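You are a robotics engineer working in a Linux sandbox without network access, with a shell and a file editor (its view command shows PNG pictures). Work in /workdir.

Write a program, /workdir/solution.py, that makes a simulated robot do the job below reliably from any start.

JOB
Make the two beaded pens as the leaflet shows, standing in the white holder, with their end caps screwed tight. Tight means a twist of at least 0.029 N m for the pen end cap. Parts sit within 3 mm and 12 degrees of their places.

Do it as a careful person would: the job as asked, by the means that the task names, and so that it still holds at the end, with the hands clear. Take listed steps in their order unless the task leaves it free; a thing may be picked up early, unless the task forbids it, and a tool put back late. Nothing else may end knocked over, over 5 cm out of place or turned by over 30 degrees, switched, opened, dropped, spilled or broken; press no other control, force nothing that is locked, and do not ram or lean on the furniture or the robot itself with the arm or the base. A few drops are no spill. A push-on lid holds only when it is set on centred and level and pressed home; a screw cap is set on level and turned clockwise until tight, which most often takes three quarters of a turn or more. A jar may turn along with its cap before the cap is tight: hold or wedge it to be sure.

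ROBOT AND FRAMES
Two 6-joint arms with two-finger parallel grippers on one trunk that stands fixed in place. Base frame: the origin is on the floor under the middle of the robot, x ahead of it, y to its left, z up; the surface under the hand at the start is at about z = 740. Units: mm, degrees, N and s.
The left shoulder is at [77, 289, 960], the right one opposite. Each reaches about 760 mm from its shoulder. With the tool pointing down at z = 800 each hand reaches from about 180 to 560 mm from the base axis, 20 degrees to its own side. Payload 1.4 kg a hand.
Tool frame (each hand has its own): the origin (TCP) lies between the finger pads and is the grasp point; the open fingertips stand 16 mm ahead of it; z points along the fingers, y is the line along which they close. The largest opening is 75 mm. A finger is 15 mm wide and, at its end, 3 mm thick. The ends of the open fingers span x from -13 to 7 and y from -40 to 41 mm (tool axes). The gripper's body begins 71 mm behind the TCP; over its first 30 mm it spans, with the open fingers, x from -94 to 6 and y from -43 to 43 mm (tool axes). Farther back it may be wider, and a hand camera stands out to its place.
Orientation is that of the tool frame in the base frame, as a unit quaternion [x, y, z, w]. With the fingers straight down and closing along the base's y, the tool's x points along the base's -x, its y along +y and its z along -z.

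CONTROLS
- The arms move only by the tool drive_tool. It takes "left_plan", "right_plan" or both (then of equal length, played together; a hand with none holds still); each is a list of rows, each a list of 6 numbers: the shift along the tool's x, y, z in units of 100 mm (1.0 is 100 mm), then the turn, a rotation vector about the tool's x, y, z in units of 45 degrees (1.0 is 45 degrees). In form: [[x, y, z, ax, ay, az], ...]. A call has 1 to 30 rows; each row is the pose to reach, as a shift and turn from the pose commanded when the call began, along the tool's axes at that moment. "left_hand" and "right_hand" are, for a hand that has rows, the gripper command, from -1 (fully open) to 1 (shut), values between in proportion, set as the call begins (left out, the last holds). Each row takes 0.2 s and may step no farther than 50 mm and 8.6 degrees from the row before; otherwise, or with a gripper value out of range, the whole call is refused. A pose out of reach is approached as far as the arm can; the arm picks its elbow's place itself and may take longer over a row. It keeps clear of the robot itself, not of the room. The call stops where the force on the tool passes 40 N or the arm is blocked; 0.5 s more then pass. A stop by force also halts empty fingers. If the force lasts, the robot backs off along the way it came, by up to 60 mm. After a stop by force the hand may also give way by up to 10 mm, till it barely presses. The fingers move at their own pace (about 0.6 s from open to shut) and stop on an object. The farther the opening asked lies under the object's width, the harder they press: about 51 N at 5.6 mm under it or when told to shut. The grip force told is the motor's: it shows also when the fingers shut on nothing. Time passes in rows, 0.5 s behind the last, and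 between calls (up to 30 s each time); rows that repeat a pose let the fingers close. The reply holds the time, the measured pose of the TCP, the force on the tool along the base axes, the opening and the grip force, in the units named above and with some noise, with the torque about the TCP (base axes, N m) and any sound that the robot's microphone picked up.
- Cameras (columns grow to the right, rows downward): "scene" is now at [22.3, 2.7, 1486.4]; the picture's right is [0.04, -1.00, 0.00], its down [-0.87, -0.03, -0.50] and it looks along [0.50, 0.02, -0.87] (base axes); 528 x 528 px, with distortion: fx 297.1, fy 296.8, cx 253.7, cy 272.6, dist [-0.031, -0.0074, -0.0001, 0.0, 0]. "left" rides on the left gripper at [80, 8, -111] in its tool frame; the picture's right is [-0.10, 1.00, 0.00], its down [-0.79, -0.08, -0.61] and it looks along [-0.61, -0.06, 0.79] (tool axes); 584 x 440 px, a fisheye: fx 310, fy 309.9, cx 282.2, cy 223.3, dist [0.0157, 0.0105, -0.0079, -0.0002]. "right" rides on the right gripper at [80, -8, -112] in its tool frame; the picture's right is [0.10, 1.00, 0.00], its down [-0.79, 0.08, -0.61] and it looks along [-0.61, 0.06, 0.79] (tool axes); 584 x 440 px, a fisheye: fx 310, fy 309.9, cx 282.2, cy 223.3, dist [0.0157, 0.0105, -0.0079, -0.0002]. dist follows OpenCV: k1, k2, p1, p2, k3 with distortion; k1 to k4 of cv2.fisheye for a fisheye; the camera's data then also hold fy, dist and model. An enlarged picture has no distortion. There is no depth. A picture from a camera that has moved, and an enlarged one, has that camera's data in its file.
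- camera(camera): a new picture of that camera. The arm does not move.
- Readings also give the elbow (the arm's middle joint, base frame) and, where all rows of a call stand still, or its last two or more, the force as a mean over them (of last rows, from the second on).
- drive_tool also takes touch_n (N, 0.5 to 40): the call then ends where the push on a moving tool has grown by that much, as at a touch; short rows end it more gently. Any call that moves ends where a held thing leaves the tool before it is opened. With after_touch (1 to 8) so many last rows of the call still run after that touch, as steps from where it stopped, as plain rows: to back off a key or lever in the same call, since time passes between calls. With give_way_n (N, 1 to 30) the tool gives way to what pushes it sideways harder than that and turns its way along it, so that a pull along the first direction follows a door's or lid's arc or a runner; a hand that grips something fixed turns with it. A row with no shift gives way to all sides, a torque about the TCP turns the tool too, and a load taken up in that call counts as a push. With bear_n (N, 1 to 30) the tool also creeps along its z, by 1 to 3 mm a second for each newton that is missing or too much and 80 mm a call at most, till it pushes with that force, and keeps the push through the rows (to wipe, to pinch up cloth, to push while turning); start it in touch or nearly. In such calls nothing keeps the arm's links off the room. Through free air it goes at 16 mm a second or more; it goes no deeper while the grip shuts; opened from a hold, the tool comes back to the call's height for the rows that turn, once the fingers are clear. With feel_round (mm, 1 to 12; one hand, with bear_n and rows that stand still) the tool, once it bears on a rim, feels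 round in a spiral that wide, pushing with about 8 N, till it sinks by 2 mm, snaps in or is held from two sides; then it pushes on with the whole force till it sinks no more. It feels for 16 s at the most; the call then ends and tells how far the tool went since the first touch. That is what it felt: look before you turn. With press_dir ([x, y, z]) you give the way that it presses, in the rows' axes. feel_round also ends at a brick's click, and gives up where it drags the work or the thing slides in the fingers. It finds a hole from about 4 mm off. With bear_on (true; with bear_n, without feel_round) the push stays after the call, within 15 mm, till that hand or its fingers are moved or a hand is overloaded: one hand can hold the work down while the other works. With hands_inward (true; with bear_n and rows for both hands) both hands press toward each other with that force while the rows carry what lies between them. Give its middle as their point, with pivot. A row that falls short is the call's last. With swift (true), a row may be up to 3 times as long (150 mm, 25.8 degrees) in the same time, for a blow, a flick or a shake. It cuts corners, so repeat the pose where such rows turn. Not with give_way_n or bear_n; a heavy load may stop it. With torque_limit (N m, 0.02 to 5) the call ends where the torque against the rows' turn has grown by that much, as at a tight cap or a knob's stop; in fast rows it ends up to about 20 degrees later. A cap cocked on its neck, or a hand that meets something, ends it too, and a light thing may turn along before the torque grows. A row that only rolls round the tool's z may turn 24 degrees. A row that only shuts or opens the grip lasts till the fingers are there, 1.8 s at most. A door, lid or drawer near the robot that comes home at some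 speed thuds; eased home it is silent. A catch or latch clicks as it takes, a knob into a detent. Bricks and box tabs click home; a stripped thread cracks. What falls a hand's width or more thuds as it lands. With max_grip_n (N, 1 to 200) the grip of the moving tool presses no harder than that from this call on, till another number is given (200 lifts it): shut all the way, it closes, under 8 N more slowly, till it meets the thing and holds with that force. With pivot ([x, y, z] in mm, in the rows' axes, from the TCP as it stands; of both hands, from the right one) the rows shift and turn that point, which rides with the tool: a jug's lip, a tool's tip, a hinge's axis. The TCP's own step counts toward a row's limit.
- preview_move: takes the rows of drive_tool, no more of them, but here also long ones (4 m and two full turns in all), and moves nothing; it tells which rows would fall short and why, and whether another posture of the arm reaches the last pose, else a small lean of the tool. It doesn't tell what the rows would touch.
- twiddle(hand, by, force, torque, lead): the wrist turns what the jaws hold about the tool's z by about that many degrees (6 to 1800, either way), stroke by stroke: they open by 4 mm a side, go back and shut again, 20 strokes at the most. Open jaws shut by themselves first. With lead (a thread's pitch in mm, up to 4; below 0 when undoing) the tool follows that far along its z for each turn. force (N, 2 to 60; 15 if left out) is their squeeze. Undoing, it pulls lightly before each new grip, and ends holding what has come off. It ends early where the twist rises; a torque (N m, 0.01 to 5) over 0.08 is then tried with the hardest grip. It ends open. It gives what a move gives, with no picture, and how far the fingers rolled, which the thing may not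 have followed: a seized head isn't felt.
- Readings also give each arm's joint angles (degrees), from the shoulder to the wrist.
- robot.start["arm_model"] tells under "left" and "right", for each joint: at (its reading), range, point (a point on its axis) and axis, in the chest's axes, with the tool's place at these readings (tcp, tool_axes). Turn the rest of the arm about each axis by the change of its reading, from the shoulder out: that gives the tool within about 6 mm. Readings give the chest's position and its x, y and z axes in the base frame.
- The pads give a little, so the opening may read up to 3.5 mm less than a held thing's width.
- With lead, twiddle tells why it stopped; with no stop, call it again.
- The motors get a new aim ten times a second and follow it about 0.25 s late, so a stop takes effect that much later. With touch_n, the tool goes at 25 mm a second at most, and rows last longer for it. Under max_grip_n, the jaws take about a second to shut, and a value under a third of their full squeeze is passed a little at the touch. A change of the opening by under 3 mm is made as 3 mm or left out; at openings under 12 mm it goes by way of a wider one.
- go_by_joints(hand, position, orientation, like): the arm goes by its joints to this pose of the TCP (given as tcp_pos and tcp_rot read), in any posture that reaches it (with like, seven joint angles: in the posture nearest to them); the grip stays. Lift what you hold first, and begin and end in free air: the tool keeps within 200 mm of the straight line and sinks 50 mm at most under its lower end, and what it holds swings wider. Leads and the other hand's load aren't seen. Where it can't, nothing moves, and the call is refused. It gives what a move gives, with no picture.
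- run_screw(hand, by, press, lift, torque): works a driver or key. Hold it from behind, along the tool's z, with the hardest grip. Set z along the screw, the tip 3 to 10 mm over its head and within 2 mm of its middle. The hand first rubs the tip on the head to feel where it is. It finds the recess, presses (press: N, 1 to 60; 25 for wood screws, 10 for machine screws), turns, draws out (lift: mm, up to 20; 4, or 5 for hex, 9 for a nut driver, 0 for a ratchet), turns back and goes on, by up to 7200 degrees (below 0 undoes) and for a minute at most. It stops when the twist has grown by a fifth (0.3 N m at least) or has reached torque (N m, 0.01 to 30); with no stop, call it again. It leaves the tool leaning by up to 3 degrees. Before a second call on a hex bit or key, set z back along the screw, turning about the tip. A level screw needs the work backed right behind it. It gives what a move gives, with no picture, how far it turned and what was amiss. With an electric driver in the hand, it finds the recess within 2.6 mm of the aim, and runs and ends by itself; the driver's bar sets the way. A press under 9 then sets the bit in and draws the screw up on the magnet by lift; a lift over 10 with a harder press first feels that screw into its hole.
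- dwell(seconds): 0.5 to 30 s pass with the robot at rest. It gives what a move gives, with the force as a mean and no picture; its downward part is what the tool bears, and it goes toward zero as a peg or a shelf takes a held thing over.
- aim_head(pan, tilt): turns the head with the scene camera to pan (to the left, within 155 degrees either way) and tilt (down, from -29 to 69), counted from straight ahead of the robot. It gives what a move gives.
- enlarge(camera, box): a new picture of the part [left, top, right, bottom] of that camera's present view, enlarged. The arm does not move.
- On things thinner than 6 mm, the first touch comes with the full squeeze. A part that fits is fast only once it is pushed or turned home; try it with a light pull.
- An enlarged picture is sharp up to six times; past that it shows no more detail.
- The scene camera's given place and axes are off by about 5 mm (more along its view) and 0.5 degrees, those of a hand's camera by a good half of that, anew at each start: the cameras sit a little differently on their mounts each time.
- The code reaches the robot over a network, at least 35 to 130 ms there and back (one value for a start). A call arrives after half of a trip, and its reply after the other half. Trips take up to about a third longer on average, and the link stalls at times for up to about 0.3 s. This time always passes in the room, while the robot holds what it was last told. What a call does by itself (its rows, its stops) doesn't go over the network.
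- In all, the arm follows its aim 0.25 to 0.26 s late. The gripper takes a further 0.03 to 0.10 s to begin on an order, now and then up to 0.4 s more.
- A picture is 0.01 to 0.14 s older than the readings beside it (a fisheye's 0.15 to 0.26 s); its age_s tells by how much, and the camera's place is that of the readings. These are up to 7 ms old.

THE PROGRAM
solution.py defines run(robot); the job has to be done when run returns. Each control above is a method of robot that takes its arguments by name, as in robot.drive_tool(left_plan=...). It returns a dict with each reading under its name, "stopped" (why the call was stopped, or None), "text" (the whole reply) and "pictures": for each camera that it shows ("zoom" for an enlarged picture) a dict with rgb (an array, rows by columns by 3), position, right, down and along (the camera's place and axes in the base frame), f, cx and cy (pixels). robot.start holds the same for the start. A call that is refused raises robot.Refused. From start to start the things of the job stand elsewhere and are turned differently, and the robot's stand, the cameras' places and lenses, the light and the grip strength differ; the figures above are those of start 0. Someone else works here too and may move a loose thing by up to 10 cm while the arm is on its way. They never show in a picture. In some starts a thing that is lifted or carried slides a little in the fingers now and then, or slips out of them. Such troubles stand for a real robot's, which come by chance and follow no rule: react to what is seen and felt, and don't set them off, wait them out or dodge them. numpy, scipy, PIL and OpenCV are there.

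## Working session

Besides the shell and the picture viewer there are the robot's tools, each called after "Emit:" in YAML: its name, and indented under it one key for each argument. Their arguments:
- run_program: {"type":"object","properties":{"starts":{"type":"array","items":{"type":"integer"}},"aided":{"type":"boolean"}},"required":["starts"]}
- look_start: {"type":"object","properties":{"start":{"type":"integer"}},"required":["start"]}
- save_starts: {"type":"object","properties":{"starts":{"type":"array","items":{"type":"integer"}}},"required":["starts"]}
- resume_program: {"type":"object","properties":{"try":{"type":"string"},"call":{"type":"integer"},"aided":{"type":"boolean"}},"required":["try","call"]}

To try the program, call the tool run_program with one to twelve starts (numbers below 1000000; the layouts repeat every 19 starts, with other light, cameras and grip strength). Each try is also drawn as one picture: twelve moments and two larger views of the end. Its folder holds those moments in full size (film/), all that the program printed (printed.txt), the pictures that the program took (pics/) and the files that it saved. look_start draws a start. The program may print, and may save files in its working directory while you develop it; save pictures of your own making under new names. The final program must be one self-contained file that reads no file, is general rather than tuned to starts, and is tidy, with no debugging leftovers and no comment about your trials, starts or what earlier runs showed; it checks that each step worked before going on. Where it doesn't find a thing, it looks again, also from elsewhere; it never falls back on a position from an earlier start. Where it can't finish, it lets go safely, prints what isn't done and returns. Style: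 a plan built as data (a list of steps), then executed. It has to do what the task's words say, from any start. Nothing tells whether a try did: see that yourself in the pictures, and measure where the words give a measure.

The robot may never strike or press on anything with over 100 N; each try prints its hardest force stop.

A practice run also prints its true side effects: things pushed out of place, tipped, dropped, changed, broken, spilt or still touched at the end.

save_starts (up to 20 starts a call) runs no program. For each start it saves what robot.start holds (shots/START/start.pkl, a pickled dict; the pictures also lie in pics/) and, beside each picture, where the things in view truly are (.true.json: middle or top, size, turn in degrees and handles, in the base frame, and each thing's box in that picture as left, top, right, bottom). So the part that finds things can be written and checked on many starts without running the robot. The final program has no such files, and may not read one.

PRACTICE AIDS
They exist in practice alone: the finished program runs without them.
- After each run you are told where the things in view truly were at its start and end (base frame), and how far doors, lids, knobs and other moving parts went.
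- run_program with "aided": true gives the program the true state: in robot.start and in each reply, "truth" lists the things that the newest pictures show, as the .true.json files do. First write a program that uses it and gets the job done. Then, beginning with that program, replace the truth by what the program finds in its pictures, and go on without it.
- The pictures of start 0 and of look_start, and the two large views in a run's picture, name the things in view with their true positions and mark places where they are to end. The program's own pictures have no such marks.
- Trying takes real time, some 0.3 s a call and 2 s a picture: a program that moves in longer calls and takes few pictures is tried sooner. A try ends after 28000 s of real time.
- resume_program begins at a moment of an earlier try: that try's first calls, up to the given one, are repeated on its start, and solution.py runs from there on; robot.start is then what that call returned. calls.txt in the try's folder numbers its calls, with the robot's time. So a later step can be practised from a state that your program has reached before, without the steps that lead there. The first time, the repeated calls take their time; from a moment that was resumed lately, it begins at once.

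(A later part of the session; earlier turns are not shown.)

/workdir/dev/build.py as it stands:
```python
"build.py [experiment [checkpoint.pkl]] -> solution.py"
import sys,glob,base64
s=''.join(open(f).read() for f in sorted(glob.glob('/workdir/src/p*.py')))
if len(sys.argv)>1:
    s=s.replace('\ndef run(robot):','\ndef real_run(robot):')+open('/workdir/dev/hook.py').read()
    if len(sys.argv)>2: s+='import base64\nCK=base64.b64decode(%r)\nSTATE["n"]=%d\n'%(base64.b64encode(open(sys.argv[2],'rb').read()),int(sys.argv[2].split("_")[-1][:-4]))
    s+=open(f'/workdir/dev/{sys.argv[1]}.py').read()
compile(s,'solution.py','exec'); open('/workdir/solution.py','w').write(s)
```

```bash
cd /workdir; cat src/p4_belief.py src/p5_motion.py
```

```text
# ---------------------------------------------------------------- where everything is

SHOULDERS = {"left": np.array([60.0, 300.0]), "right": np.array([60.0, -300.0])}
OTHER = {"left": "right", "right": "left"}
JOINTS = [0, 1, 3, 4, 5, 6]  # the entries of the joint readings that belong to real joints
PLAY = np.array([1.2, 1.2, 1.2, 0.6, 0.6, 0.6])  # of a tool's pose, beyond its joints' zero errors
ON_TABLE = (6, 6, 0.02, 0.02, 0.02, 2)
ON_PIN = (0.25, 0.25, 0.1, 0.5, 0.5, 2)
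IN_HOLE = (0.2, 0.2, 0.3, 0.8, 0.8, 0.01)
NUDGE = (0.9, 0.9, 0.9, 0.3, 0.3, 0.3)


def joint_angles(hand, pose):
    """The six joint angles for a tool pose, or None where it is out of reach."""
    side = 1 if hand == "left" else -1
    wrist = carry(pose, (-44, 0, -166.3))
    reach = wrist[:2] - SHOULDERS[hand]
    m = turn(z=-heading(reach)) @ pose[:3, :3] @ stance(0, 0).T
    pitch, lean, roll = np.arctan2(m[0, 2], m[2, 2]), np.arcsin(-m[1, 2]), np.arctan2(m[1, 0], m[1, 1])
    out, up = np.hypot(*reach) + 74 * np.sin(pitch) - 20, wrist[2] + 74 * np.cos(pitch) - 960
    upper, fore = 264.0, np.hypot(245, 60)
    cosine = (out ** 2 + up ** 2 - upper ** 2 - fore ** 2) / (2 * upper * fore)
    if abs(cosine) > 1:
        return None
    bend = np.arccos(cosine)
    shoulder = np.arctan2(out, up) - np.arctan2(fore * np.sin(bend), upper + fore * cosine)
    elbow = bend + np.arctan2(60, 245)
    angles = np.degrees([shoulder, elbow, np.pi + pitch - shoulder - elbow, np.pi / 2 + side * lean, side * roll])
    return np.r_[-side * heading(reach), angles]


@dataclass
class Thing:
    parent: str | None
    seat: np.ndarray  # its pose in its parent's axes, before correction
    solids: list


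class World:
    """A Kalman filter over the poses of things and cameras and over the arms' errors."""

    def __init__(self, start):
        self.state, self.cov, self.slots = np.zeros(0), np.zeros((0, 0)), {}
        self.things, self.read_pose, self.axes, self.opening = {}, {}, {}, {}
        self.arm_model = start["arm_model"]
        self.chest = np.array(start["chest position"])
        self.rng = np.random.default_rng(0)
        for hand in SHOULDERS:
            self.reset(hand + " joints", (1.2, 1.0, 1.0, 2.0, 2.2, 5.0), (0, -0.8, 1.0, 0, 0, 0))
            self.reset(hand, PLAY)
        self.take_readings(start)
        for camera in ("scene", "left", "right"):
            pose = View(camera, start["pictures"][camera]).read_pose
            if camera == "scene":
                self.put("scene camera", None, pose, (4, 4, 7, 0.45, 0.45, 0.45), [])
            else:
                mount = inverse(self.read_pose[camera]) @ pose
                self.put(camera + " camera", camera, mount, (2.5, 2.5, 4, 0.3, 0.3, 0.3), [])

    def reset(self, key, sigma, mean=0.0):
        if key not in self.slots:
            self.slots[key] = len(self.state) + np.arange(6)
            self.state, self.cov = np.r_[self.state, np.zeros(6)], np.pad(self.cov, (0, 6))
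        self.loosen(key, sigma, keep=0)
        self.state[self.slots[key]] = mean

    def loosen(self, key, sigma, keep=1.0):
        """Admit that this pose may have changed by about sigma."""
        slot = self.slots[key]
        self.state[slot] *= keep
        self.cov[slot] *= keep
        self.cov[:, slot] *= keep
        self.cov[slot, slot] += np.square(sigma)

    def put(self, name, parent, seat, sigma, solids=None):
        self.things[name] = Thing(parent, seat, self.things[name].solids if solids is None else solids)
        self.reset(name, sigma)

    def lose(self, name, point):
        """Until it is found again, a thing is kept out of the way, on the floor under the point where it was."""
        self.put(name, None, frame(point * [1, 1, 0]), np.zeros(6))

    def lost(self, name):
        return self.point(name)[2] < TABLE / 2

    def pinch(self, name, hand, height, faces=0):
        """The fingers have shut on a thing at this height, which centres it and sets it square to the pads."""
        held = inverse(self.pose(hand)) @ self.pose(name)
        middle, axis = carry(held, height * UP) * [1, 0, 1], unit(held[:3, 2] * [1, 0, 1])
        square = np.c_[np.cross([0, 1, 0], axis), [0, 1, 0], axis]
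        rot = max((square @ turn(z=spin) for spin in range(0, 360, 90 if faces == 2 else 360)),
                  key=lambda option: option[:, 1] @ held[:3, 1])
        self.put(name, hand, frame(middle - height * axis, rot), np.zeros(6))
        self.shake(name, 0.7, 2)
        self.loosen(name, (0, 0.35, 0, 0.7, 0, 0.7))

    def shake(self, name, shift, angle):
        """Admit that a held thing may have slid and turned between the pads."""
        slot, tool = self.slots[name], inverse(self.pose(name)) @ self.pose(self.things[name].parent)
        x, y, z = tool[:3, :3].T
        ways = np.array([np.r_[shift * x, 0, 0, 0], np.r_[shift * z, 0, 0, 0],
                         angle * np.r_[np.radians(np.cross(carry(tool, GRASP), y)), y]])
        self.cov[np.ix_(slot, slot)] += ways.T @ ways

    def doubt(self, name):
        """Admit that a thing is not quite where it was believed to be."""
        if self.things[name].parent in SHOULDERS:
            self.shake(name, 3, 7)
        elif name in FURNITURE:
            self.loosen(name, (2, 2, 0, 0, 0, 1))
        elif self.things[name].parent == "holder":
            self.loosen(name, (0.3, 0.3, 0.3, 1, 1, 0))
        else:
            self.loosen(name, (2, 2, 2, 1, 1, 1))

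    def take_readings(self, reply):
        for hand in SHOULDERS:
            rot = Rotation.from_quat(reply[hand + "_tcp_rot"]).as_matrix()
            self.take_pose(hand, frame(reply[hand + "_tcp_pos"], rot))
            self.opening[hand] = reply[hand + "_gripper_width"]
            self.axes[hand] = self.joint_axes(hand, np.take(reply[hand + "_joint angles"], JOINTS))

    def take_pose(self, hand, pose):
        if hand in self.read_pose:
            step = untwist(inverse(self.read_pose[hand]) @ pose)
            keep = np.exp(-np.linalg.norm(step[:3]) / 80 - np.linalg.norm(step[3:]) / 30)
            self.loosen(hand, PLAY * np.sqrt(1 - keep ** 2), keep)
        self.read_pose[hand] = pose

    def joint_axes(self, hand, angles):
        """A point and the direction of each joint's axis at these readings."""
        model, link, axes = self.arm_model[hand], np.eye(4), []
        for k, angle in zip(JOINTS, angles):
            point, axis = self.chest + model["point"][k], unit(np.array(model["axis"][k]))
            axes.append((carry(link, point), link[:3, :3] @ axis))
            link = link @ swivel(point, axis * (angle - model["at"][k]))
        return axes

    def actual(self, hand, read_pose, axes, state):
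        """Where the tool truly is at a reading, with the joints' axes as they lie then."""
        pose = read_pose @ twist(state[self.slots[hand]])
        for (point, axis), error in list(zip(axes, state[self.slots[hand + " joints"]]))[::-1]:
            pose = swivel(point, axis * error) @ pose
        return pose

    def reading_for(self, hand, target):
        """What the arm will read when its tool is truly at the target."""
        pose = target @ inverse(self.pose(hand)) @ self.read_pose[hand]
        for _ in range(3):
            angles = joint_angles(hand, pose)
            if angles is not None:
                pose = target @ inverse(self.actual(hand, pose, self.joint_axes(hand, angles), self.state)) @ pose
        return pose

    def pose(self, name, state=None):
        state = self.state if state is None else state
        if name in SHOULDERS:
            return self.actual(name, self.read_pose[name], self.axes[name], state)
        thing = self.things[name]
        pose = self.pose(thing.parent, state) @ thing.seat if thing.parent else thing.seat
        return pose @ twist(state[self.slots[name]])

    def point(self, name, local=(0, 0, 0)):
        return carry(self.pose(name), local)

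    def borne(self, name):
        """The things that a hand holds or a pen bears."""
        return [other for other, thing in self.things.items() if thing.parent == name and thing.solids]

    def lineage(self, name):
        if name in SHOULDERS:
            return [name, name + " joints"]
        return [name] + self.lineage(self.things[name].parent) if name else []

    def relation(self, camera, name, state):
        """A thing's pose in a camera's axes, and how that changes with the state."""
        def relative(values):
            return inverse(self.pose(camera, values)) @ self.pose(name, values)

        pose, gain = relative(state), np.zeros((6, len(state)))
        back = inverse(pose)
        for key in set(self.lineage(camera)) ^ set(self.lineage(name)):
            for k in self.slots[key]:
                nudged = state.copy()
                nudged[k] += 0.01
                change = back @ relative(nudged)
                gain[:, k] = np.r_[change[:3, 3], np.degrees([change[2, 1], change[0, 2], change[1, 0]])] / 0.01
        return pose, gain

    def solids(self, name):
        return fingers(self.opening[name], "black") if name in SHOULDERS else self.things[name].solids

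    def bodies(self, names, base):
        """The solids of these things, in the axes of another or of the room."""
        back = inverse(self.pose(base)) if base else np.eye(4)
        return [solid.placed(place) for name in names for place in [back @ self.pose(name)]
                for solid in self.solids(name)]

    def fit(self, view, name, least=0.45, whole=False):
        """Find a thing in a view near where it is expected, and learn from it. Tells if it is there.

        With whole, all that it bears is fitted with it as one piece.
        """
        camera, everything = view.camera + " camera", [*self.things, *SHOULDERS]
        names = [other for other in everything if other == name or whole and name in self.lineage(other)]
        pose, gain = self.relation(camera, name, self.state)
        wide = 1.5 * gain @ self.cov @ gain.T + np.diag(np.square(NUDGE))
        task = (view, pose, wide, self.bodies(names, name),
                self.bodies([other for other in everything if other not in names], camera), self.rng)
        delta, info, found = register(*task)
        if found < 0.7 and name in PARTS:  # shade may hide a paint
            plain = register(*task, painted=False)
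            if plain[2] > max(0.7, found + 0.15):
                delta, info, found = plain
        if found < least:
            return False
        evidence = (pose @ twist(delta), info, np.linalg.solve(wide, delta))
        state, cov, surprise = self.weigh(camera, name, *evidence)
        if surprise > 25:
            for key in set(self.lineage(camera)) ^ set(self.lineage(name)):
                if key in SHOULDERS or key == name:
                    self.loosen(key, NUDGE)
            state, cov, _ = self.weigh(camera, name, *evidence)
        self.state, self.cov = state, cov
        return True

    def weigh(self, camera, name, seen, info, pull):
        """The state and covariance after seeing a thing at a pose, and how unlikely that was."""
        state = self.state
        for _ in range(3):
            pose, gain = self.relation(camera, name, state)
            spread = self.cov @ gain.T
            cov = gain @ spread
            miss = untwist(inverse(seen) @ pose) + gain @ (self.state - state)
            step = np.linalg.solve(np.eye(6) + info @ cov, pull - info @ miss)
            state = self.state + spread @ step
        miss = miss + cov @ step
        left = self.cov - spread @ np.linalg.solve(np.eye(6) + info @ cov, info) @ spread.T
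        return state, (left + left.T) / 2, step @ cov @ step + miss @ info @ miss

    def furnish(self, name, pose):
        """Enter a board, the rest or the holder at a pose, with all that it bears at the start."""
        solids = BOARD if name in BOARDS else REST if name == "rest" else HOLDER
        self.put(name, None, pose, ON_TABLE, solids)
        for part, pin in zip(BOARDS.get(name, []), PINS):
            self.put(part, name, frame((*pin, SEAT), turn(z=PARTS[part].spin)), ON_PIN, PARTS[part].solids)
        if name == "rest":
            for part, seat in PENS_AT_REST.items():
                self.put(part, name, seat, (0.2, 0.5, 1.5, 0.4, 0.2, 0.01), pen(part.split()[0]))


# ---------------------------------------------------------------- moving the arms

JOINT_RANGE = np.array([(-148, 173), (-88, 118), (30, 175), (-88, 88), (2, 178), (-118, 118)])
EMPTY = 0.6  # an opening under which the fingers hold nothing
TRUNK = block((-200, 170), (-420, 420), (600, 885))
HAND_BALLS = np.array(  # x, y, z, radius in the tool's axes: body, motor, wrist, camera and strut
    [(x, y, -86, 17) for x in (-79, -55, -31, -7) for y in (-30, 0, 30)]
    + [(-44, 0, -122, 36), (-44, 0, -166, 44), (87, 0, -120, 15), (64, 0, -122, 9), (42, 0, -124, 9),
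       (18, 0, -126, 9)] + [(x, y, -71, 0) for x in (-94, 8) for y in range(-43, 44, 17)])
FINGER_POINTS = np.array([(x, y, z) for z in np.r_[16:-15:-5, -22:-72:-7]
                          for x0, x1, thick in [[np.interp(-z, -np.array(FINGER)[:, 0], np.array(FINGER)[:, k])
                                                 for k in (1, 2, 3)]]
                          for x in np.linspace(x0, x1, 4) for y in (0, thick)])


class Trouble(Exception):
    """A step did not work out."""


def joint_margin(world, hand, poses):
    """How far the joints stay from their ends at these tool poses."""
    angles = [joint_angles(hand, pose) for pose in poses]
    if any(some is None for some in angles):
        return -90
    readings = angles - world.state[world.slots[hand + " joints"]]
    return min((readings - JOINT_RANGE[:, 0]).min(), (JOINT_RANGE[:, 1] - readings).min())


def parked(hand):
    yaw = 8 if hand == "left" else -8
    return frame((*SHOULDERS[hand] + turn(z=yaw)[:2, 0] * 300, 1070), stance(yaw, 40))


def shifted(pose, by):
    return frame(pose[:3, 3] + by, pose[:3, :3])


def through(stops, step, turn_step, eased=False):
    """Poses on the straight ways from stop to stop; eased ways start and end slowly."""
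    poses = []
    for start, end in zip(stops, stops[1:]):
        rotation, way = untwist(inverse(start) @ end)[3:], end[:3, 3] - start[:3, 3]
        count = int(max(np.linalg.norm(way) / step, np.linalg.norm(rotation) / turn_step) * (1 + 0.6 * eased)) + 1
        shares = np.arange(1, count + 1) / count
        poses += [frame(start[:3, 3] + way * k, start[:3, :3] @ turn(*rotation * k))
                  for k in (np.sin(shares * np.pi / 2) ** 2 if eased else shares)]
    return poses


def arm_balls(world, hand, pose, opening):
    """Balls (x, y, z, radius) that stand for the hand, the wrist and the forearm."""
    pad = FINGER_POINTS + [0, opening / 2, 0]
    balls = np.r_[HAND_BALLS, np.pad(np.r_[pad, pad * [1, -1, 1]], ((0, 0), (0, 1)))]
    balls[:, :3] = carry(pose, balls[:, :3])
    angles = joint_angles(hand, pose)
    if angles is None:
        return balls
    axes = world.joint_axes(hand, angles)
    return np.r_[balls, np.c_[np.linspace(axes[2][0], axes[3][0], 6), np.full(6, 46)]]


class Room:
    """What one arm has to keep clear of, as things stand now."""

    def __init__(self, world, hand, ignore=(), other=None):
        """other: the other hand's pose and opening, if they are to be different; if ignored, it is parked."""
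        self.world, self.hand, mate = world, hand, OTHER[hand]
        pose, opening = other or ((parked(mate), 75) if mate in ignore else (world.pose(mate), world.opening[mate]))
        self.other = arm_balls(world, mate, pose, opening)
        self.other = self.other[self.other[:, 3] > 0]
        self.mate = [solid.placed(pose) for solid in fingers(round(opening))]
        self.load, self.bodies = np.zeros((0, 3)), [TRUNK]
        for name, thing in world.things.items():
            if name in ignore or not thing.solids:
                continue
            if hand in world.lineage(name):
                place = inverse(world.pose(hand)) @ world.pose(name)
                self.load = np.vstack([self.load] + [carry(place, s.points[::1 + len(s.points) // 12])
                                                     for s in thing.solids])
            else:
                self.bodies += [solid.placed(place) for place in [world.pose(name)] for solid in thing.solids]

    def clearance(self, poses, opening, enough=30.0):
        """The least gap at these tool poses. Bulky parts count as nearer than they are."""
        balls = np.vstack([np.r_[arm_balls(self.world, self.hand, pose, opening),
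                                 np.pad(carry(pose, self.load), ((0, 0), (0, 1)))] for pose in poses])
        centres, radii = balls[:, :3], balls[:, 3] + 5 * (balls[:, 3] > 0)
        gap = min(enough, (centres[:, 2] - radii).min() - TABLE,
                  (cdist(centres, self.other[:, :3]) - radii[:, None] - 1.2 * self.other[:, 3]).min())
        for solid in self.bodies + self.mate:
            near = np.linalg.norm(centres - solid.middle, axis=1) - radii < solid.radius + gap
            if near.any():
                gap = min(gap, (solid.distance(centres[near]) - radii[near]).min())
        return gap


class Rig:
    """The robot's controls, in terms of true poses."""

    def __init__(self, robot):
        self.robot, self.world, self.reply = robot, World(robot.start), robot.start
        self.lenses = {camera: View(camera, picture) for camera, picture in robot.start["pictures"].items()}
        self.aim = dict(self.world.read_pose)  # the poses last commanded, as the arms would read them

    def play(self, hand, poses, **options):
        """Drive through poses, given as the arm reads them. Tells if it got through without a stop."""
        world = self.world
        for first in range(0, len(poses), 24):
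            back, batch = inverse(self.aim[hand]), poses[first:first + 24]
            rows = [untwist(back @ pose) / np.repeat([100, 45], 3) for pose in batch]
            self.reply = self.robot.drive_tool(**{hand + "_plan": np.array(rows).tolist()}, **options)
            world.take_readings(self.reply)
            lag = np.linalg.norm(batch[-1][:3, 3] - world.read_pose[hand][:3, 3])
            if self.reply["stopped"] or "out of reach" in self.reply["text"] and lag > 10:
                self.aim[hand] = world.read_pose[hand]
                return False
            self.aim[hand] = batch[-1]
        return True

    def drive(self, hand, poses, **options):
        """Play poses that have to be reached, with what the hand holds."""
        through_it = self.play(hand, poses, **options)
        for name in self.world.borne(hand):
            if self.world.opening[hand] < EMPTY:
                raise Trouble("the %s slipped out" % name)
        if not through_it:
            raise Trouble("the %s arm was stopped" % hand)
        if np.linalg.norm(self.aim[hand][:3, 3] - self.world.read_pose[hand][:3, 3]) > 18:
            raise Trouble("the %s arm is held up" % hand)

    def move(self, hand, *targets, step=45, turn_step=7):
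        """Go straight from target to target and come to rest."""
        stops = [self.aim[hand]] + [self.world.reading_for(hand, target) for target in targets]
        self.drive(hand, through(stops, step, turn_step, eased=True) + stops[-1:])

    def nudge(self, hand, by, step=3):
        """Shift the command slowly."""
        end = shifted(self.aim[hand], by)
        self.drive(hand, through([self.aim[hand], end], step, 7) + [end])

    def creep(self, hand, point, goal, axes, within, step=12, tries=5):
        """Bring a point that rides with the hand to the goal, within bounds along the axes. Tells if it got there.

        The joints stick and every move scatters, so only what is clearly off is corrected.
        """
        local = carry(inverse(self.world.pose(hand)), point)
        for count in range(tries + 1):
            miss = (goal - self.world.point(hand, local)) @ axes
            if count == tries or (np.abs(miss) < within).all():
                return (np.abs(miss) < within).all()
            self.nudge(hand, axes @ np.clip(miss * (2 * np.abs(miss) > within), -step, step))

    def grip(self, hand, opening, force=200):
        """Set the fingers; tells the opening at which they came to rest."""
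        self.play(hand, [self.aim[hand]] * (3 if opening == 0 else 1), max_grip_n=force,
                  **{hand + "_hand": 1 - 2 * opening / 75})
        return self.world.opening[hand]

    def travel(self, hand, target, ignore=()):
        """Go to the target by the shortest of some ways that keeps clear of everything."""
        start, room, opening = self.world.pose(hand), Room(self.world, hand, ignore), self.world.opening[hand]
        wanted = min(20, 0.8 * room.clearance([start, target], opening))
        margin = min(2, joint_margin(self.world, hand, [start, target]) - 0.5)

        def aloft(pose, height, back):
            inward = unit(np.r_[SHOULDERS[hand] - pose[:2, 3], 0])
            return shifted(pose, max(0, height - pose[2, 3]) * UP + back * inward)

        def length(stops):
            return sum(np.linalg.norm(b[:3, 3] - a[:3, 3]) + 10 for a, b in zip(stops, stops[1:]))

        ways = [[start, target]] + [[start, aloft(start, height, leave), aloft(target, height, come), target]
                                    for height in (810, 850, 890, 930, 970, 1020)
                                    for leave in (0, 60, 130) for come in (0, 60, 130)]
        best = (-np.inf, None)
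        for stops in sorted(ways, key=length):
            poses = through(stops, 14, 5)
            if joint_margin(self.world, hand, poses) > margin:
                gap = room.clearance(poses, opening)
                near_ends = [pose for pose in poses if min(np.linalg.norm(pose[:3, 3] - end[:3, 3])
                                                           for end in (start, target)) > 50]
                gap = min(gap - wanted, room.clearance(near_ends, opening) - 18 if near_ends else 0)
                best = max(best, (gap, stops), key=lambda way: way[0])
                if gap >= 0:
                    break
        if best[0] < -max(wanted, 8):
            raise Trouble("no free way for the %s arm" % hand)
        self.move(hand, *best[1][1:])
        lag = untwist(inverse(self.aim[hand]) @ self.world.read_pose[hand])
        self.aim[hand] = self.aim[hand] @ twist(lag * (0.3 if np.linalg.norm(lag) < 8 else 1))  # allow for sag

    def picture(self, camera, points=None, margin=10.0):
        """A new picture; with points, one enlarged to show them with a margin in mm."""
        world = self.world
        if points is None:
            view = View(camera, self.robot.camera(camera=camera)["pictures"][camera])
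        else:
            whole = self.lenses[camera]
            local = carry(inverse(world.pose(camera + " camera")), points)
            px = whole.pixels(local)
            half = np.ptp(px, axis=0).max() / 2 + margin * whole.focal[0] / np.linalg.norm(local, axis=1).min()
            half = np.clip(half, 45, 200)
            middle = np.clip((px.min(0) + px.max(0)) / 2, half, whole.size - half)
            box = [int(edge) for edge in np.r_[middle - half, middle + half]]
            view = View(camera, self.robot.enlarge(camera=camera, box=box)["pictures"]["zoom"])
        if camera in SHOULDERS:
            world.take_pose(camera, view.read_pose @ inverse(world.things[camera + " camera"].seat))
        else:
            world.things["scene camera"].seat = view.read_pose
        return view
```

```bash
cd /workdir; cat src/p6_postures.py src/p7_search.py dev/hook.py dev/dry.sh
```

```text
# ---------------------------------------------------------------- choosing postures

BARREL_HOLD = 56.0  # where the barrel is held against turning, from the pen's tip
CAP_HOLD = 154.5    # where the cap is taken on its thread
STROKE_OPENING = 24.0
ACROSS = {"left": -12, "right": 12}  # a turn of the hand that shows its load to the other one


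def tool_at(point, rot):
    return frame(point - rot @ GRASP, rot)


def backed(pose, by):
    """The tool pose drawn back along its fingers."""
    return pose @ frame((0, 0, -by))


def bearing(hand, point):
    return heading(point[:2] - SHOULDERS[hand])


def nearer_hand(point):
    return min(SHOULDERS, key=lambda hand: np.linalg.norm(point[:2] - SHOULDERS[hand]))


def strain(world, hand, *poses):
    """A cost for coming near the joints' limits."""
    margin = joint_margin(world, hand, poses)
    return np.inf if margin < 0 else max(0, 18 - margin) ** 2 / 8


def crowding(gap, wanted):
    """A cost for coming nearer to something than wanted."""
    return 100 * max(0, 1 - gap / wanted) ** 2 + 1000 * (gap < 0)


def cheapest(options, further_cost, what=None):
    """From (cost, option) pairs, the one that costs least with its further cost; what, if named, must be had."""
    best = (900, None)
    for cost, option in sorted(options, key=lambda pair: pair[0]):
        if cost >= best[0]:
            break
        best = min(best, (cost + further_cost(option), option), key=lambda pair: pair[0])
    if what and best[1] is None:
        raise Trouble("no posture for " + what)
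    return best


def vantage(world, hand, points, distance, slope, way=None, worker=None, subject=()):
    """A tool pose from which the hand's camera sees the points well.

    It looks down by about slope; way holds the headings it should rather look along; worker is the
    other hand's pose and opening at that time; subject names things that don't count as in the way.
    """
    middle, room = np.mean(points, axis=0), Room(world, hand, other=worker)
    mount = world.things[hand + " camera"].seat[:3, 3]
    screens = Room(world, hand, ignore=[n for n in world.things if n in subject or OTHER[hand] in world.lineage(n)])
    options = []
    for aside, tilt, scale, above in itertools.product(range(-90, 91, 10), range(0, 81, 10), (1, 1.2, 1.5, 1.9),
                                                       (17, 27)):
        yaw = bearing(hand, middle) + aside
        rot = stance(yaw, tilt)
        eye = middle - distance * scale * rot @ turn(y=-above) @ UP
        pose = frame(eye - rot @ mount, rot)
        off = np.abs(wrap(yaw - np.array(way))).min() if way else aside / 3
        cost = (off / 9) ** 2 + ((90 - tilt - above - slope) / 9) ** 2 + 25 * (scale - 1) + (above > 20)
        if cost < 80:
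            options.append((cost + strain(world, hand, pose), pose))

    def further_cost(pose):
        eye = carry(pose, mount)
        hidden = np.any([solid.covers(eye, np.array(points), 6) for solid in screens.bodies], axis=0).mean()
        sight = np.linspace(eye, middle, 20)
        return (crowding(room.clearance([pose], 75), 25) + 150 * hidden
                + crowding((cdist(sight, room.other[:, :3]) - room.other[:, 3]).min(), 20))

    return cheapest(options, further_cost, "a look")[1]


def pen_grasp(world, name, hole):
    """How to take a lying pen by its rod: the hand, the place, the tool's orientation, and that over the hole."""
    pose, options = world.pose(name), []
    axis = pose[:3, 2]
    slope = aligning(axis * [1, 1, 0], axis)
    rooms = {hand: Room(world, hand, ignore=[name, OTHER[hand]]) for hand in SHOULDERS}
    for hand, hold, back in itertools.product(SHOULDERS, (120, 102, 91, 136), (0, 10, 20, 30)):
        def fitness(tools):
            cost = strain(world, hand, *tools)
            return cost if cost > 60 else cost + crowding(rooms[hand].clearance(tools, 22) + 2, 10)

        def taking(rot):
            tool = tool_at(carry(pose, hold * UP), rot)
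            return fitness([tool, backed(tool, 40)])

        def putting(rot):
            return fitness([tool_at(hole + (hold + height) * UP, rot) for height in (20, -25)])

        cost, take = cheapest([((lean / 12) ** 2, turn(*axis * lean) @ slope @ stance(heading(axis), -back))
                               for lean in range(-42, 43, 7)], taking)
        more, put = cheapest([((aside / 12) ** 2, stance(bearing(hand, hole) + aside, 90 - back))
                              for aside in range(-30, 31, 10)], putting)
        options.append((cost + more + ((back - 20) / 5) ** 2 + (hold - 116) ** 2 / 50, (hand, hold, take, put)))
    return cheapest(options, lambda option: 0, "the " + name)[1]


def part_grasp(world, name, top):
    """How to take a part: the hand, the tool's pose in the part's axes, and its orientation over the rod's top."""
    part, pose = PARTS[name], world.pose(name)
    point, loose = carry(pose, part.hold * UP), world.things[name].parent not in BOARDS
    lying = pose[2, 2] < 0.9
    yaws = np.arange(0, 360, 90 if lying and part.faces == 2 else 360 / part.faces if part.faces and not lying else 10)
    rooms = {hand: Room(world, hand, ignore=[name, OTHER[hand]]) for hand in SHOULDERS}
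    screens = Room(world, "left", ignore=[name] + [n for n in world.things if world.point(n)[2] > point[2] + 10]).bodies

    def blind(hand, tool, bodies, points):
        eye = carry(tool, world.things[hand + " camera"].seat[:3, 3])
        return np.any([solid.covers(eye, points, 3) for solid in bodies], axis=0).mean()

    def taking(hand, tilt):
        def further_cost(grasp):
            tool = pose @ grasp
            gap = rooms[hand].clearance([tool, backed(tool, 30)], part.across(grasp) + 12)
            return (crowding(gap + 2 * loose, 4 + 2 * loose)
                    + 20 * blind(hand, tool, screens, point + np.outer((-5, 5), UP)))

        options = []
        for yaw in yaws:
            grasp = backed(tool_at(part.hold * UP, stance(yaw, tilt)), 1.5 * loose)
            tool = pose @ grasp
            options.append(((wrap(heading(tool[:, 1]) - 90 - bearing(hand, point)) / 30) ** 2
                            + strain(world, hand, tool, shifted(tool, 25 * UP)), grasp))
        return cheapest(options, further_cost)

    def putting(hand, tilt):
        def further_cost(tool):
            others = [solid for solid in rooms[hand].bodies if np.linalg.norm((solid.middle - top)[:2]) > 20]
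            return (crowding(rooms[hand].clearance([shifted(tool, 10 * UP), backed(tool, 50)], part.width + 12), 9)
                    + 30 * blind(hand, tool, others, top + np.outer((-30, -15, 0, 15), UP)))

        tools = {aside: tool_at(top + part.hold * UP, stance(bearing(hand, top) + aside, tilt))
                 for aside in range(-40, 41, 10)}
        return cheapest([(((aside - ACROSS[hand]) / 20) ** 2
                          + strain(world, hand, shifted(tool, 20 * UP), shifted(tool, -20 * UP)), tool)
                         for aside, tool in tools.items()], further_cost)

    hand, tilt = cheapest([(((tilt - 33) / 7) ** 2 + 40 * (hand != nearer_hand(point)), (hand, tilt))
                           for hand in SHOULDERS for tilt in [*range(24, 58, 3), 63, 70, 77, 84]],
                          lambda option: taking(*option)[0] + putting(*option)[0], "the " + name)[1]
    return hand, taking(hand, tilt)[1], putting(hand, tilt)[1][:3, :3]


def screwing_postures(world, name, cap_name):
    """Which hand holds the pen's barrel and how; the other's tilt, and its first and last heading in a stroke."""
    barrel, cap = world.point(name, BARREL_HOLD * UP), world.point(name, CAP_HOLD * UP)
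    stack = [other for other in world.things if name in world.lineage(other)]
    asides, options = np.arange(-80, 81, 10), []
    for holder in SHOULDERS:
        room = Room(world, holder, ignore={OTHER[holder], *stack} - {cap_name})
        for aside, tilt in itertools.product(asides, (66, 68, 70, 72)):
            tool = tool_at(barrel, stance(bearing(holder, barrel) + aside, tilt))
            cost = (aside / 40) ** 2 + strain(world, holder, tool)
            if cost < 60:
                options.append((cost + crowding(room.clearance([tool, backed(tool, 40)], 26), 7), (holder, tool)))

    def strokes(option):
        turner = OTHER[option[0]]
        room = Room(world, turner, ignore=stack, other=(option[1], 12))
        yaws, choices = bearing(turner, cap) + asides, []
        for tilt in range(26, 67, 8):
            tools = [tool_at(cap, stance(yaw, tilt)) for yaw in yaws]
            costs = [strain(world, turner, tool) for tool in tools]
            costs = [cost if cost > 60 else cost + 2 * crowding(room.clearance([tool], STROKE_OPENING), 14)
                     for cost, tool in zip(costs, tools)]
            choices += [(max(costs[k:k + n + 1]) + (8 - n) ** 2 + ((tilt - 34) / 10) ** 2
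                         + (asides[k] + 5 * n) ** 2 / 900, (tilt, yaws[k + n], yaws[k]))
                        for n in range(3, 9) for k in range(len(yaws) - n)]
        return min(choices)

    holder, tool = cheapest(options, lambda option: strokes(option)[0], "screwing the cap of the " + name)[1]
    return holder, tool[:3, :3], *strokes((holder, tool))[1]


# ---------------------------------------------------------------- searching the table

WORK_AREA = ((180, 780), (-480, 540))
CELL = 3.0
CELLS = np.stack(np.meshgrid(*(np.arange(*ends, CELL) for ends in WORK_AREA), indexing="ij"), axis=2)
AXES = unit(np.random.default_rng(0).standard_normal((6000, 3)))


def from_above(view, camera_pose, image, height):
    """An image of the view as it lies on a level plane, in cells over the work area."""
    px = view.pixels(carry(inverse(camera_pose), np.pad(CELLS, ((0, 0), (0, 0), (0, 1)), constant_values=height)))
    return sample(image, px) * view.shows(px, 0)


def marks(world, name):
    """Points in a piece of furniture's axes, each with a paint and how much it speaks for or against it."""
    top, *others = world.bodies([other for other in world.things if name in world.lineage(other)], name)
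    x, y, z = top.points.max(0)
    rim = [(a, b) for a in np.linspace(-1, 1, 5) for b in np.linspace(-1, 1, 5) if max(abs(a), abs(b)) == 1]
    points = [((a * (x + 7 * side), b * (y + 7 * side), z), top.paint, -side / len(rim))
              for a, b in rim for side in (-1, 1)]
    spots = {(*solid.middle.round(), solid.paint) for solid in others if solid.paint not in (None, "metal")}
    for *middle, paint in spots:
        share = 1 / sum(other[3] == paint for other in spots) / len({other[3] for other in spots})
        points += [(middle, paint, share)] + [(middle + turn(z=yaw)[0] * 20, paint, -share / 8)
                                              for yaw in range(0, 360, 45)]
    return points


def sweep(view, camera_pose, points, count=3, apart=60, near=None):
    """The poses on the table at which such marks suit the view best; near keeps them within a move of a point."""
    @functools.cache
    def plane(paint, height):
        return from_above(view, camera_pose, np.minimum(view.likeness(paint), 1.3), TABLE + height)

    yaws = np.arange(0, 360, 4)
    scores = np.array([sum(weight * np.roll(plane(paint, round(point[2])),
                                            -np.rint(rot[:2] @ point / CELL).astype(int), (0, 1))
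                           for point, paint, weight in points) for rot in (turn(z=yaw) for yaw in yaws)])
    best, poses = scores.max(0), []
    if near is not None:
        best[np.linalg.norm(CELLS - near[:2], axis=2) > 140] = -np.inf
    for _ in range(count):
        i, j = np.unravel_index(best.argmax(), best.shape)
        poses.append(frame((*CELLS[i, j], TABLE), turn(z=yaws[scores[:, i, j].argmax()])))
        best[np.linalg.norm(CELLS - CELLS[i, j], axis=2) < apart] = -np.inf
    return poses


def loose_marks(name):
    """Marks for a pen's barrel along x, or for a part, that lies on the table."""
    def ring(radius, paint, weight):
        return [(turn(z=yaw) @ (radius, 0, 7), paint, weight / 12) for yaw in range(0, 360, 30)]

    if name in PENS_AT_REST:
        return [(np.array([x, y, 7]), name.split()[0], 2 if y == 0 else -1) for x in range(-28, 29, 7) for y in (-15, 0, 15)]
    paint = PARTS[name].solids[0].paint
    return ring(5.5, "edge", 1) + ring(15, "edge", -0.6) if paint == "metal" else ring(3, paint, 1) + ring(18, paint, -1)


def loose_places(world, view, name):
    """Where a view suggests a loose pen or part, best first, leaving out what is known to be something else."""
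    camera_pose = world.pose(view.camera + " camera")
    bodies = world.bodies([other for other in [*world.things, *SHOULDERS] if other != name], None)
    supports = [world.bodies([other], None)[1] for other in FURNITURE]
    for pose in sweep(view, camera_pose, loose_marks(name), 40, 12):
        ray = np.linspace(camera_pose[:3, 3], pose[:3, 3] + 7 * UP, 900)
        touches = np.min([solid.distance(ray) for solid in supports], axis=0) < 7
        place = ray[touches.argmax() if touches.any() else -1]
        if not any(solid.covers(ray[0], place[None], 2 * (solid.radius < 20), behind=solid.radius < 20)[0] for solid in bodies):
            yield frame(place, pose[:3, :3])


def bulk(name):
    """The middle of a part, or of a pen's barrel, in its own axes."""
    return (PARTS[name].height / 2 if name in PARTS else 44) * UP


def resting_poses(name, place, step):
    """Poses of its bulk in which a pen or a part may rest at a place, about step degrees apart."""
    if name in PENS_AT_REST:
        return [place @ frame(rot=turn(z=yaw) @ turn(y=90)) for yaw in (0, 180)]
    turns = [turn(z=yaw) @ turn(x=tilt) for tilt in ((0, 52, 90) if PARTS[name].faces > 2 else (0, 90))
             for yaw in range(0, 360, step) if tilt or PARTS[name].faces or not yaw]
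    return [frame(place[:3, 3], rot) for rot in turns[:1 if name.endswith("round") else None]]


def refined(world, view, name, guesses):
    """Fit (score, pose of its bulk) guesses about a loose thing to a view, and add to their scores; best first."""
    camera = view.camera + " camera"
    back, solids = inverse(world.pose(camera)), [solid.placed(frame(-bulk(name))) for solid in world.solids(name)]
    screens = world.bodies([other for other in [*world.things, *SHOULDERS] if other != name], camera)
    cov, fits = np.diag(np.square((3.5, 3.5, 3.5, *[2.0 if name in PARTS else 9.0] * 3))), []
    for score, pose in guesses:
        spin = np.r_[0, 0, 0, 12 * pose[2, :3]]
        delta, _, found = register(view, back @ pose, cov + np.outer(spin, spin), solids, screens, world.rng)
        pose = pose @ twist(delta)
        fits.append((score, found, len(Outline(view, back @ pose, solids, screens).points), pose))
    longest = max(fit[2] for fit in fits) + 1
    return sorted([(score + (found - 0.5) * length / longest, pose) for score, found, length, pose in fits],
                  key=lambda guess: -guess[0])


def bore_evidence(world, view, middle):
    """For each of the AXES through a round bead, how much darker its mouth looks than the bead round about."""
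    camera_pose = world.pose(view.camera + " camera")
    sight = camera_pose[:3, 3] - middle
    facing = AXES @ unit(sight)
    ends = AXES * np.sign(facing)[:, None]
    side = unit(np.cross(ends, sight))
    shade = cv2.GaussianBlur(np.log(view.hsv[..., 2] + 0.04), (0, 0), 0.6 * view.focal[0] / np.linalg.norm(sight))
    around = [6.6 * ends + 3.5 * (np.cos(a) * side + np.sin(a) * np.cross(ends, side)) for a in np.arange(8) * np.pi / 4]
    mouth, *ring = sample(shade, view.pixels(carry(inverse(camera_pose), middle + np.array([6.2 * ends, *around]))))
    return np.maximum(np.sort(ring, axis=0)[1] - mouth - 0.1, -0.3) * np.clip(3 * np.abs(facing) - 0.6, 0, 1)


def bore_axis(evidence):
    """The axis that the evidence points to; a bead that stands nearly upright stands on its end."""
    likely = AXES[evidence >= evidence.max() - 0.25 * abs(evidence.max())]
    axis = unit((likely * np.sign(likely @ AXES[evidence.argmax()])[:, None]).mean(0))
    return UP if abs(axis[2]) > 0.96 else axis * np.copysign(1, axis[2])


def backdrop(world):
    """A wall just behind the work, which stands for the leaflets and whatever else is there."""
    along = world.point("left board") - world.point("right board")
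    pose = frame(TABLE * UP, turn(z=heading(along) - 90))
    far = max(carry(inverse(pose) @ world.pose(name), world.solids(name)[0].points)[:, 0].max() for name in FURNITURE)
    return pose, [block((far + 45, far + 300), (-1200, 1200), (0, 265))]


# ================================================================ DEV ONLY
import pickle, time, traceback
np.set_printoptions(precision=2, suppress=True, linewidth=200)
LOGF = open('log.txt', 'w'); REC = []; LAST = []; STATE = dict(n=0, t=0)
def say(*a): print('%3d %6.1f' % (STATE['n'], STATE['t']), *a, file=LOGF, flush=True)
class Recorder:
    def __init__(s, robot): s.r = robot; s.start = robot.start; s.Refused = robot.Refused; s.keep('start', {}, robot.start)
    def keep(s, name, kw, r):
        q = {k: v for k, v in r.items() if k != 'pictures'}
        q['pictures'] = {c: {a: b for a, b in p.items() if a != 'rgb'} for c, p in (r.get('pictures') or {}).items()}
        REC.append((name, kw, q)); STATE['t'] = r.get('time_s', STATE['t'])
    def __getattr__(s, name):
        def call(**kw):
            r = getattr(s.r, name)(**kw); STATE['n'] += 1; s.keep(name, kw, r); return r
        return call
_reg = register
def register(*a, **k):
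    r = _reg(*a, **k)
    if k: say('      plain %.2f against %.2f' % (r[2], LAST[2]))
    if not k or r[2] > max(0.7, LAST[2] + 0.15): LAST[:] = r
    return r
def overlay(W, v, names):
    im = (v.rgb * 255).astype(np.uint8).copy(); cam = v.camera + ' camera'; every = [*W.things, *SHOULDERS]
    for n in [m for m in every if any(k == m or (k in FURNITURE and k in W.lineage(m)) for k in names)]:
        pose = inverse(W.pose(cam)) @ W.pose(n); o = Outline(v, pose, W.solids(n), W.bodies([m for m in every if m != n], cam))
        for q in v.pixels(carry(pose, o.points)):
            cv2.circle(im, tuple(int(round(a * 16)) for a in q), 12, (255, 0, 0) if 'pink' not in n and 'orange' not in n else (0, 255, 0), -1, cv2.LINE_AA, 4)
    return im
def versus(W, name):
    T = REC[-1][2].get('truth') if REC else None
    if T and name in W.things and W.things[name].parent in SHOULDERS:
        c = W.point(name, (PARTS[name].height / 2 if name in PARTS else 76) * UP); t = min(T, key=lambda t: np.linalg.norm(t['centre'] - c))
        say('      held', name, 'true-belief', (t['centre'] - c).round(1), 'tilt true', t['tilt'], 'belief %.0f' % np.degrees(np.arccos(W.pose(name)[2, 2])))
_fit = World.fit
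def fit(W, v, name, *a, **k):
    ok = _fit(W, v, name, *a, **k); say('   fit', v.camera, name, 'OK' if ok else 'FAIL', '%.2f' % LAST[2], LAST[0])
    versus(W, name)
    v.names = getattr(v, 'names', []) + [name]
    if STATE.get('draw', True): cv2.imwrite('ov_%03d.jpg' % STATE['n'], overlay(W, v, v.names)[:, :, ::-1], [cv2.IMWRITE_JPEG_QUALITY, 88])
    return ok
World.fit = fit
_play = Rig.play
def play(s, hand, poses, **k):
    ok = _play(s, hand, poses, **k); r = s.reply; e = untwist(inverse(poses[-1]) @ s.world.read_pose[hand])
    say('play', hand, len(poses), {a: round(b, 2) if isinstance(b, float) else b for a, b in k.items()} or '', 'at', s.world.point(hand).round(1), 'err', s.world.read_pose[hand][:3, 3] - poses[-1][:3, 3], '%.1f' % np.linalg.norm(e[3:]),
        'F', r[hand + '_wrist_force'], 'w', r[hand + '_gripper_width'], r[hand + '_grip_force'], r['stopped'] or '', ' | '.join(l for l in r['text'].split('\n') if l and not any(l.startswith(x) for x in ('left_', 'right_', 'left j', 'right j', 'time_s', 'chest', 'head', 'truth')))[:260])
    return ok
Rig.play = play
def _traced(name):
    f = getattr(Maker, name)
    def g(s, *a, **k):
        say('==', name, *[x for x in a if isinstance(x, str)]); r = f(s, *a, **k); return r
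    setattr(Maker, name, g)
for _n in [*vars(Maker), *vars(Finder)]:
    if callable(getattr(Maker, _n)) and _n not in ('close_in', 'look', 'see', 'along', 'hole', 'upright', 'lean', 'watch', 'guide', '__init__'): _traced(_n)
_watch=Maker.watch
def watch(s,*a,**k):
    r=_watch(s,*a,**k); say('WATCHED',r,'lean %.1f'%s.lean(a[0])); return r
Maker.watch=watch
def from_truth(T):
    out = {}; caps = sorted([x for x in T if x['name'] == 'pen end cap'], key=lambda x: x['centre'][1])
    for n, c, y in (('right board', caps[0], 30), ('left board', caps[1], -30)):
        R = turn(z=c['yaw']); out[n] = frame((*(c['centre'] - R @ [0, y, 0])[:2], 740), R)
    P = [x for x in T if x['name'] == 'beadable pen']; R = turn(z=P[0]['yaw'])
    out['rest'] = frame((*(np.mean([p['centre'] for p in P], 0) - R @ [3, 0, 0])[:2], 740), R)
    H = [x for x in T if x['name'] == 'pen holder'][0]; out['holder'] = frame((*H['centre'][:2], 740), turn(z=H['yaw']))
    return out
def checkpoint(m, tag):
    pickle.dump({k: v for k, v in vars(m).items() if k not in ('robot', 'reply', 'lenses')} | {'lenses': {h: {a: b for a, b in vars(v).items() if a not in ('rgb', 'hsv', 'maps')} for h, v in m.lenses.items()}} | {'world': {k: v for k, v in vars(m.world).items() if k != 'things'}, 'things': {n: (t.parent, t.seat) for n, t in m.world.things.items()}}, open('ck_%03d.pkl' % STATE['n'], 'wb')); say('CHECKPOINT', tag)
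def restore(robot, data):
    m = Maker.__new__(Maker); d = pickle.loads(data); W = World.__new__(World); vars(W).update(d.pop('world'))
    S = dict({n: p.solids for n, p in PARTS.items()}, **{'left board': BOARD, 'right board': BOARD, 'rest': REST, 'holder': HOLDER, 'pink pen': pen('pink'), 'teal pen': pen('teal')})
    W.things = {n: Thing(p, s, S.get(n, [])) for n, (p, s) in d.pop('things').items()}
    for h, v in list(d['lenses'].items()): d['lenses'][h] = View.__new__(View); vars(d['lenses'][h]).update(v)
    vars(m).update(d); m.world, m.robot, m.reply = W, robot, robot.start; return m
def run(robot):
    try: main(Recorder(robot))
    except Exception: say(traceback.format_exc()); print(traceback.format_exc()[-600:])
    pickle.dump(REC, open('rec.pkl', 'wb'))
def tell(tag):
    T=[r for r in REC if r[2].get('truth')][-1][2]['truth']
    say('TRUTH',tag,*['%s %s yaw %s tilt %s z %s |'%(t['name'][-6:],t['centre'][:2],t['yaw'],t['tilt'],t['foot_top_z'][0]) for t in T if t['name'] in('pen end cap','beadable pen','pen holder') and (t['centre'][2]>800 or t['name']=='pen holder')])
def resync(m):
    m.world.take_readings(m.robot.start if 'left_tcp_pos' in m.robot.start else m.robot.dwell(seconds=0.5))
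    if not hasattr(m,'aim'): m.aim=dict(m.world.read_pose)
cd /workdir; (python3 dev/fake.py 0 1 2 3 4 5 6 7 8 9 > /tmp/f1.txt 2>&1 & python3 dev/fake.py 10 11 12 13 14 15 16 17 18 > /tmp/f2.txt 2>&1; wait); cat /tmp/f1.txt /tmp/f2.txt | grep -v "all done" | sed 's/screwing the cap of the/screw/g'
```

```bash
cd /workdir; python3 dev/build.py x8; time bash dev/dry.sh
```

```text
Both pens are made.
0 margin 2 calls 289 pics 162 sim 551 cpu 15  []
Both pens are made.
1 margin 7 calls 268 pics 156 sim 531 cpu 14  []
Both pens are made.
2 margin 6 calls 300 pics 162 sim 553 cpu 19  []
Both pens are made.
3 margin 6 calls 282 pics 156 sim 548 cpu 16  []
Both pens are made.
4 margin 3 calls 282 pics 156 sim 547 cpu 17  [('screw teal pen', 33)]
Both pens are made.
5 margin 3 calls 281 pics 157 sim 539 cpu 26  [('screw teal pen', 42)]
Both pens are made.
6 margin 2 calls 290 pics 164 sim 558 cpu 24  [('screw teal pen', 107)]
Both pens are made.
7 margin 3 calls 295 pics 159 sim 558 cpu 18  [('screw teal pen', 56)]
Both pens are made.
8 margin 2 calls 296 pics 159 sim 566 cpu 20  []
Both pens are made.
9 margin 12 calls 276 pics 158 sim 550 cpu 18  [('the blue star', 26)]
Both pens are made.
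10 margin 12 calls 272 pics 163 sim 537 cpu 14  [('screw teal pen', 39)]
Both pens are made.
11 margin 3 calls 293 pics 161 sim 553 cpu 16  []
Both pens are made.
12 margin 7 calls 294 pics 160 sim 556 cpu 16  []
Both pens are made.
13 margin 6 calls 296 pics 162 sim 568 cpu 17  [('screw teal pen', 33)]
Both pens are made.
14 margin 4 calls 292 pics 161 sim 554 cpu 18  []
Both pens are made.
15 margin 6 calls 263 pics 155 sim 550 cpu 21  []
Both pens are made.
16 margin 11 calls 297 pics 165 sim 573 cpu 18  []
Both pens are made.
17 margin 6 calls 280 pics 158 sim 545 cpu 19  []
Both pens are made.
18 margin 1 calls 278 pics 157 sim 550 cpu 19  [('screw teal pen', 23)]
real	3m8.094s
user	5m44.703s
sys	0m0.435s
```

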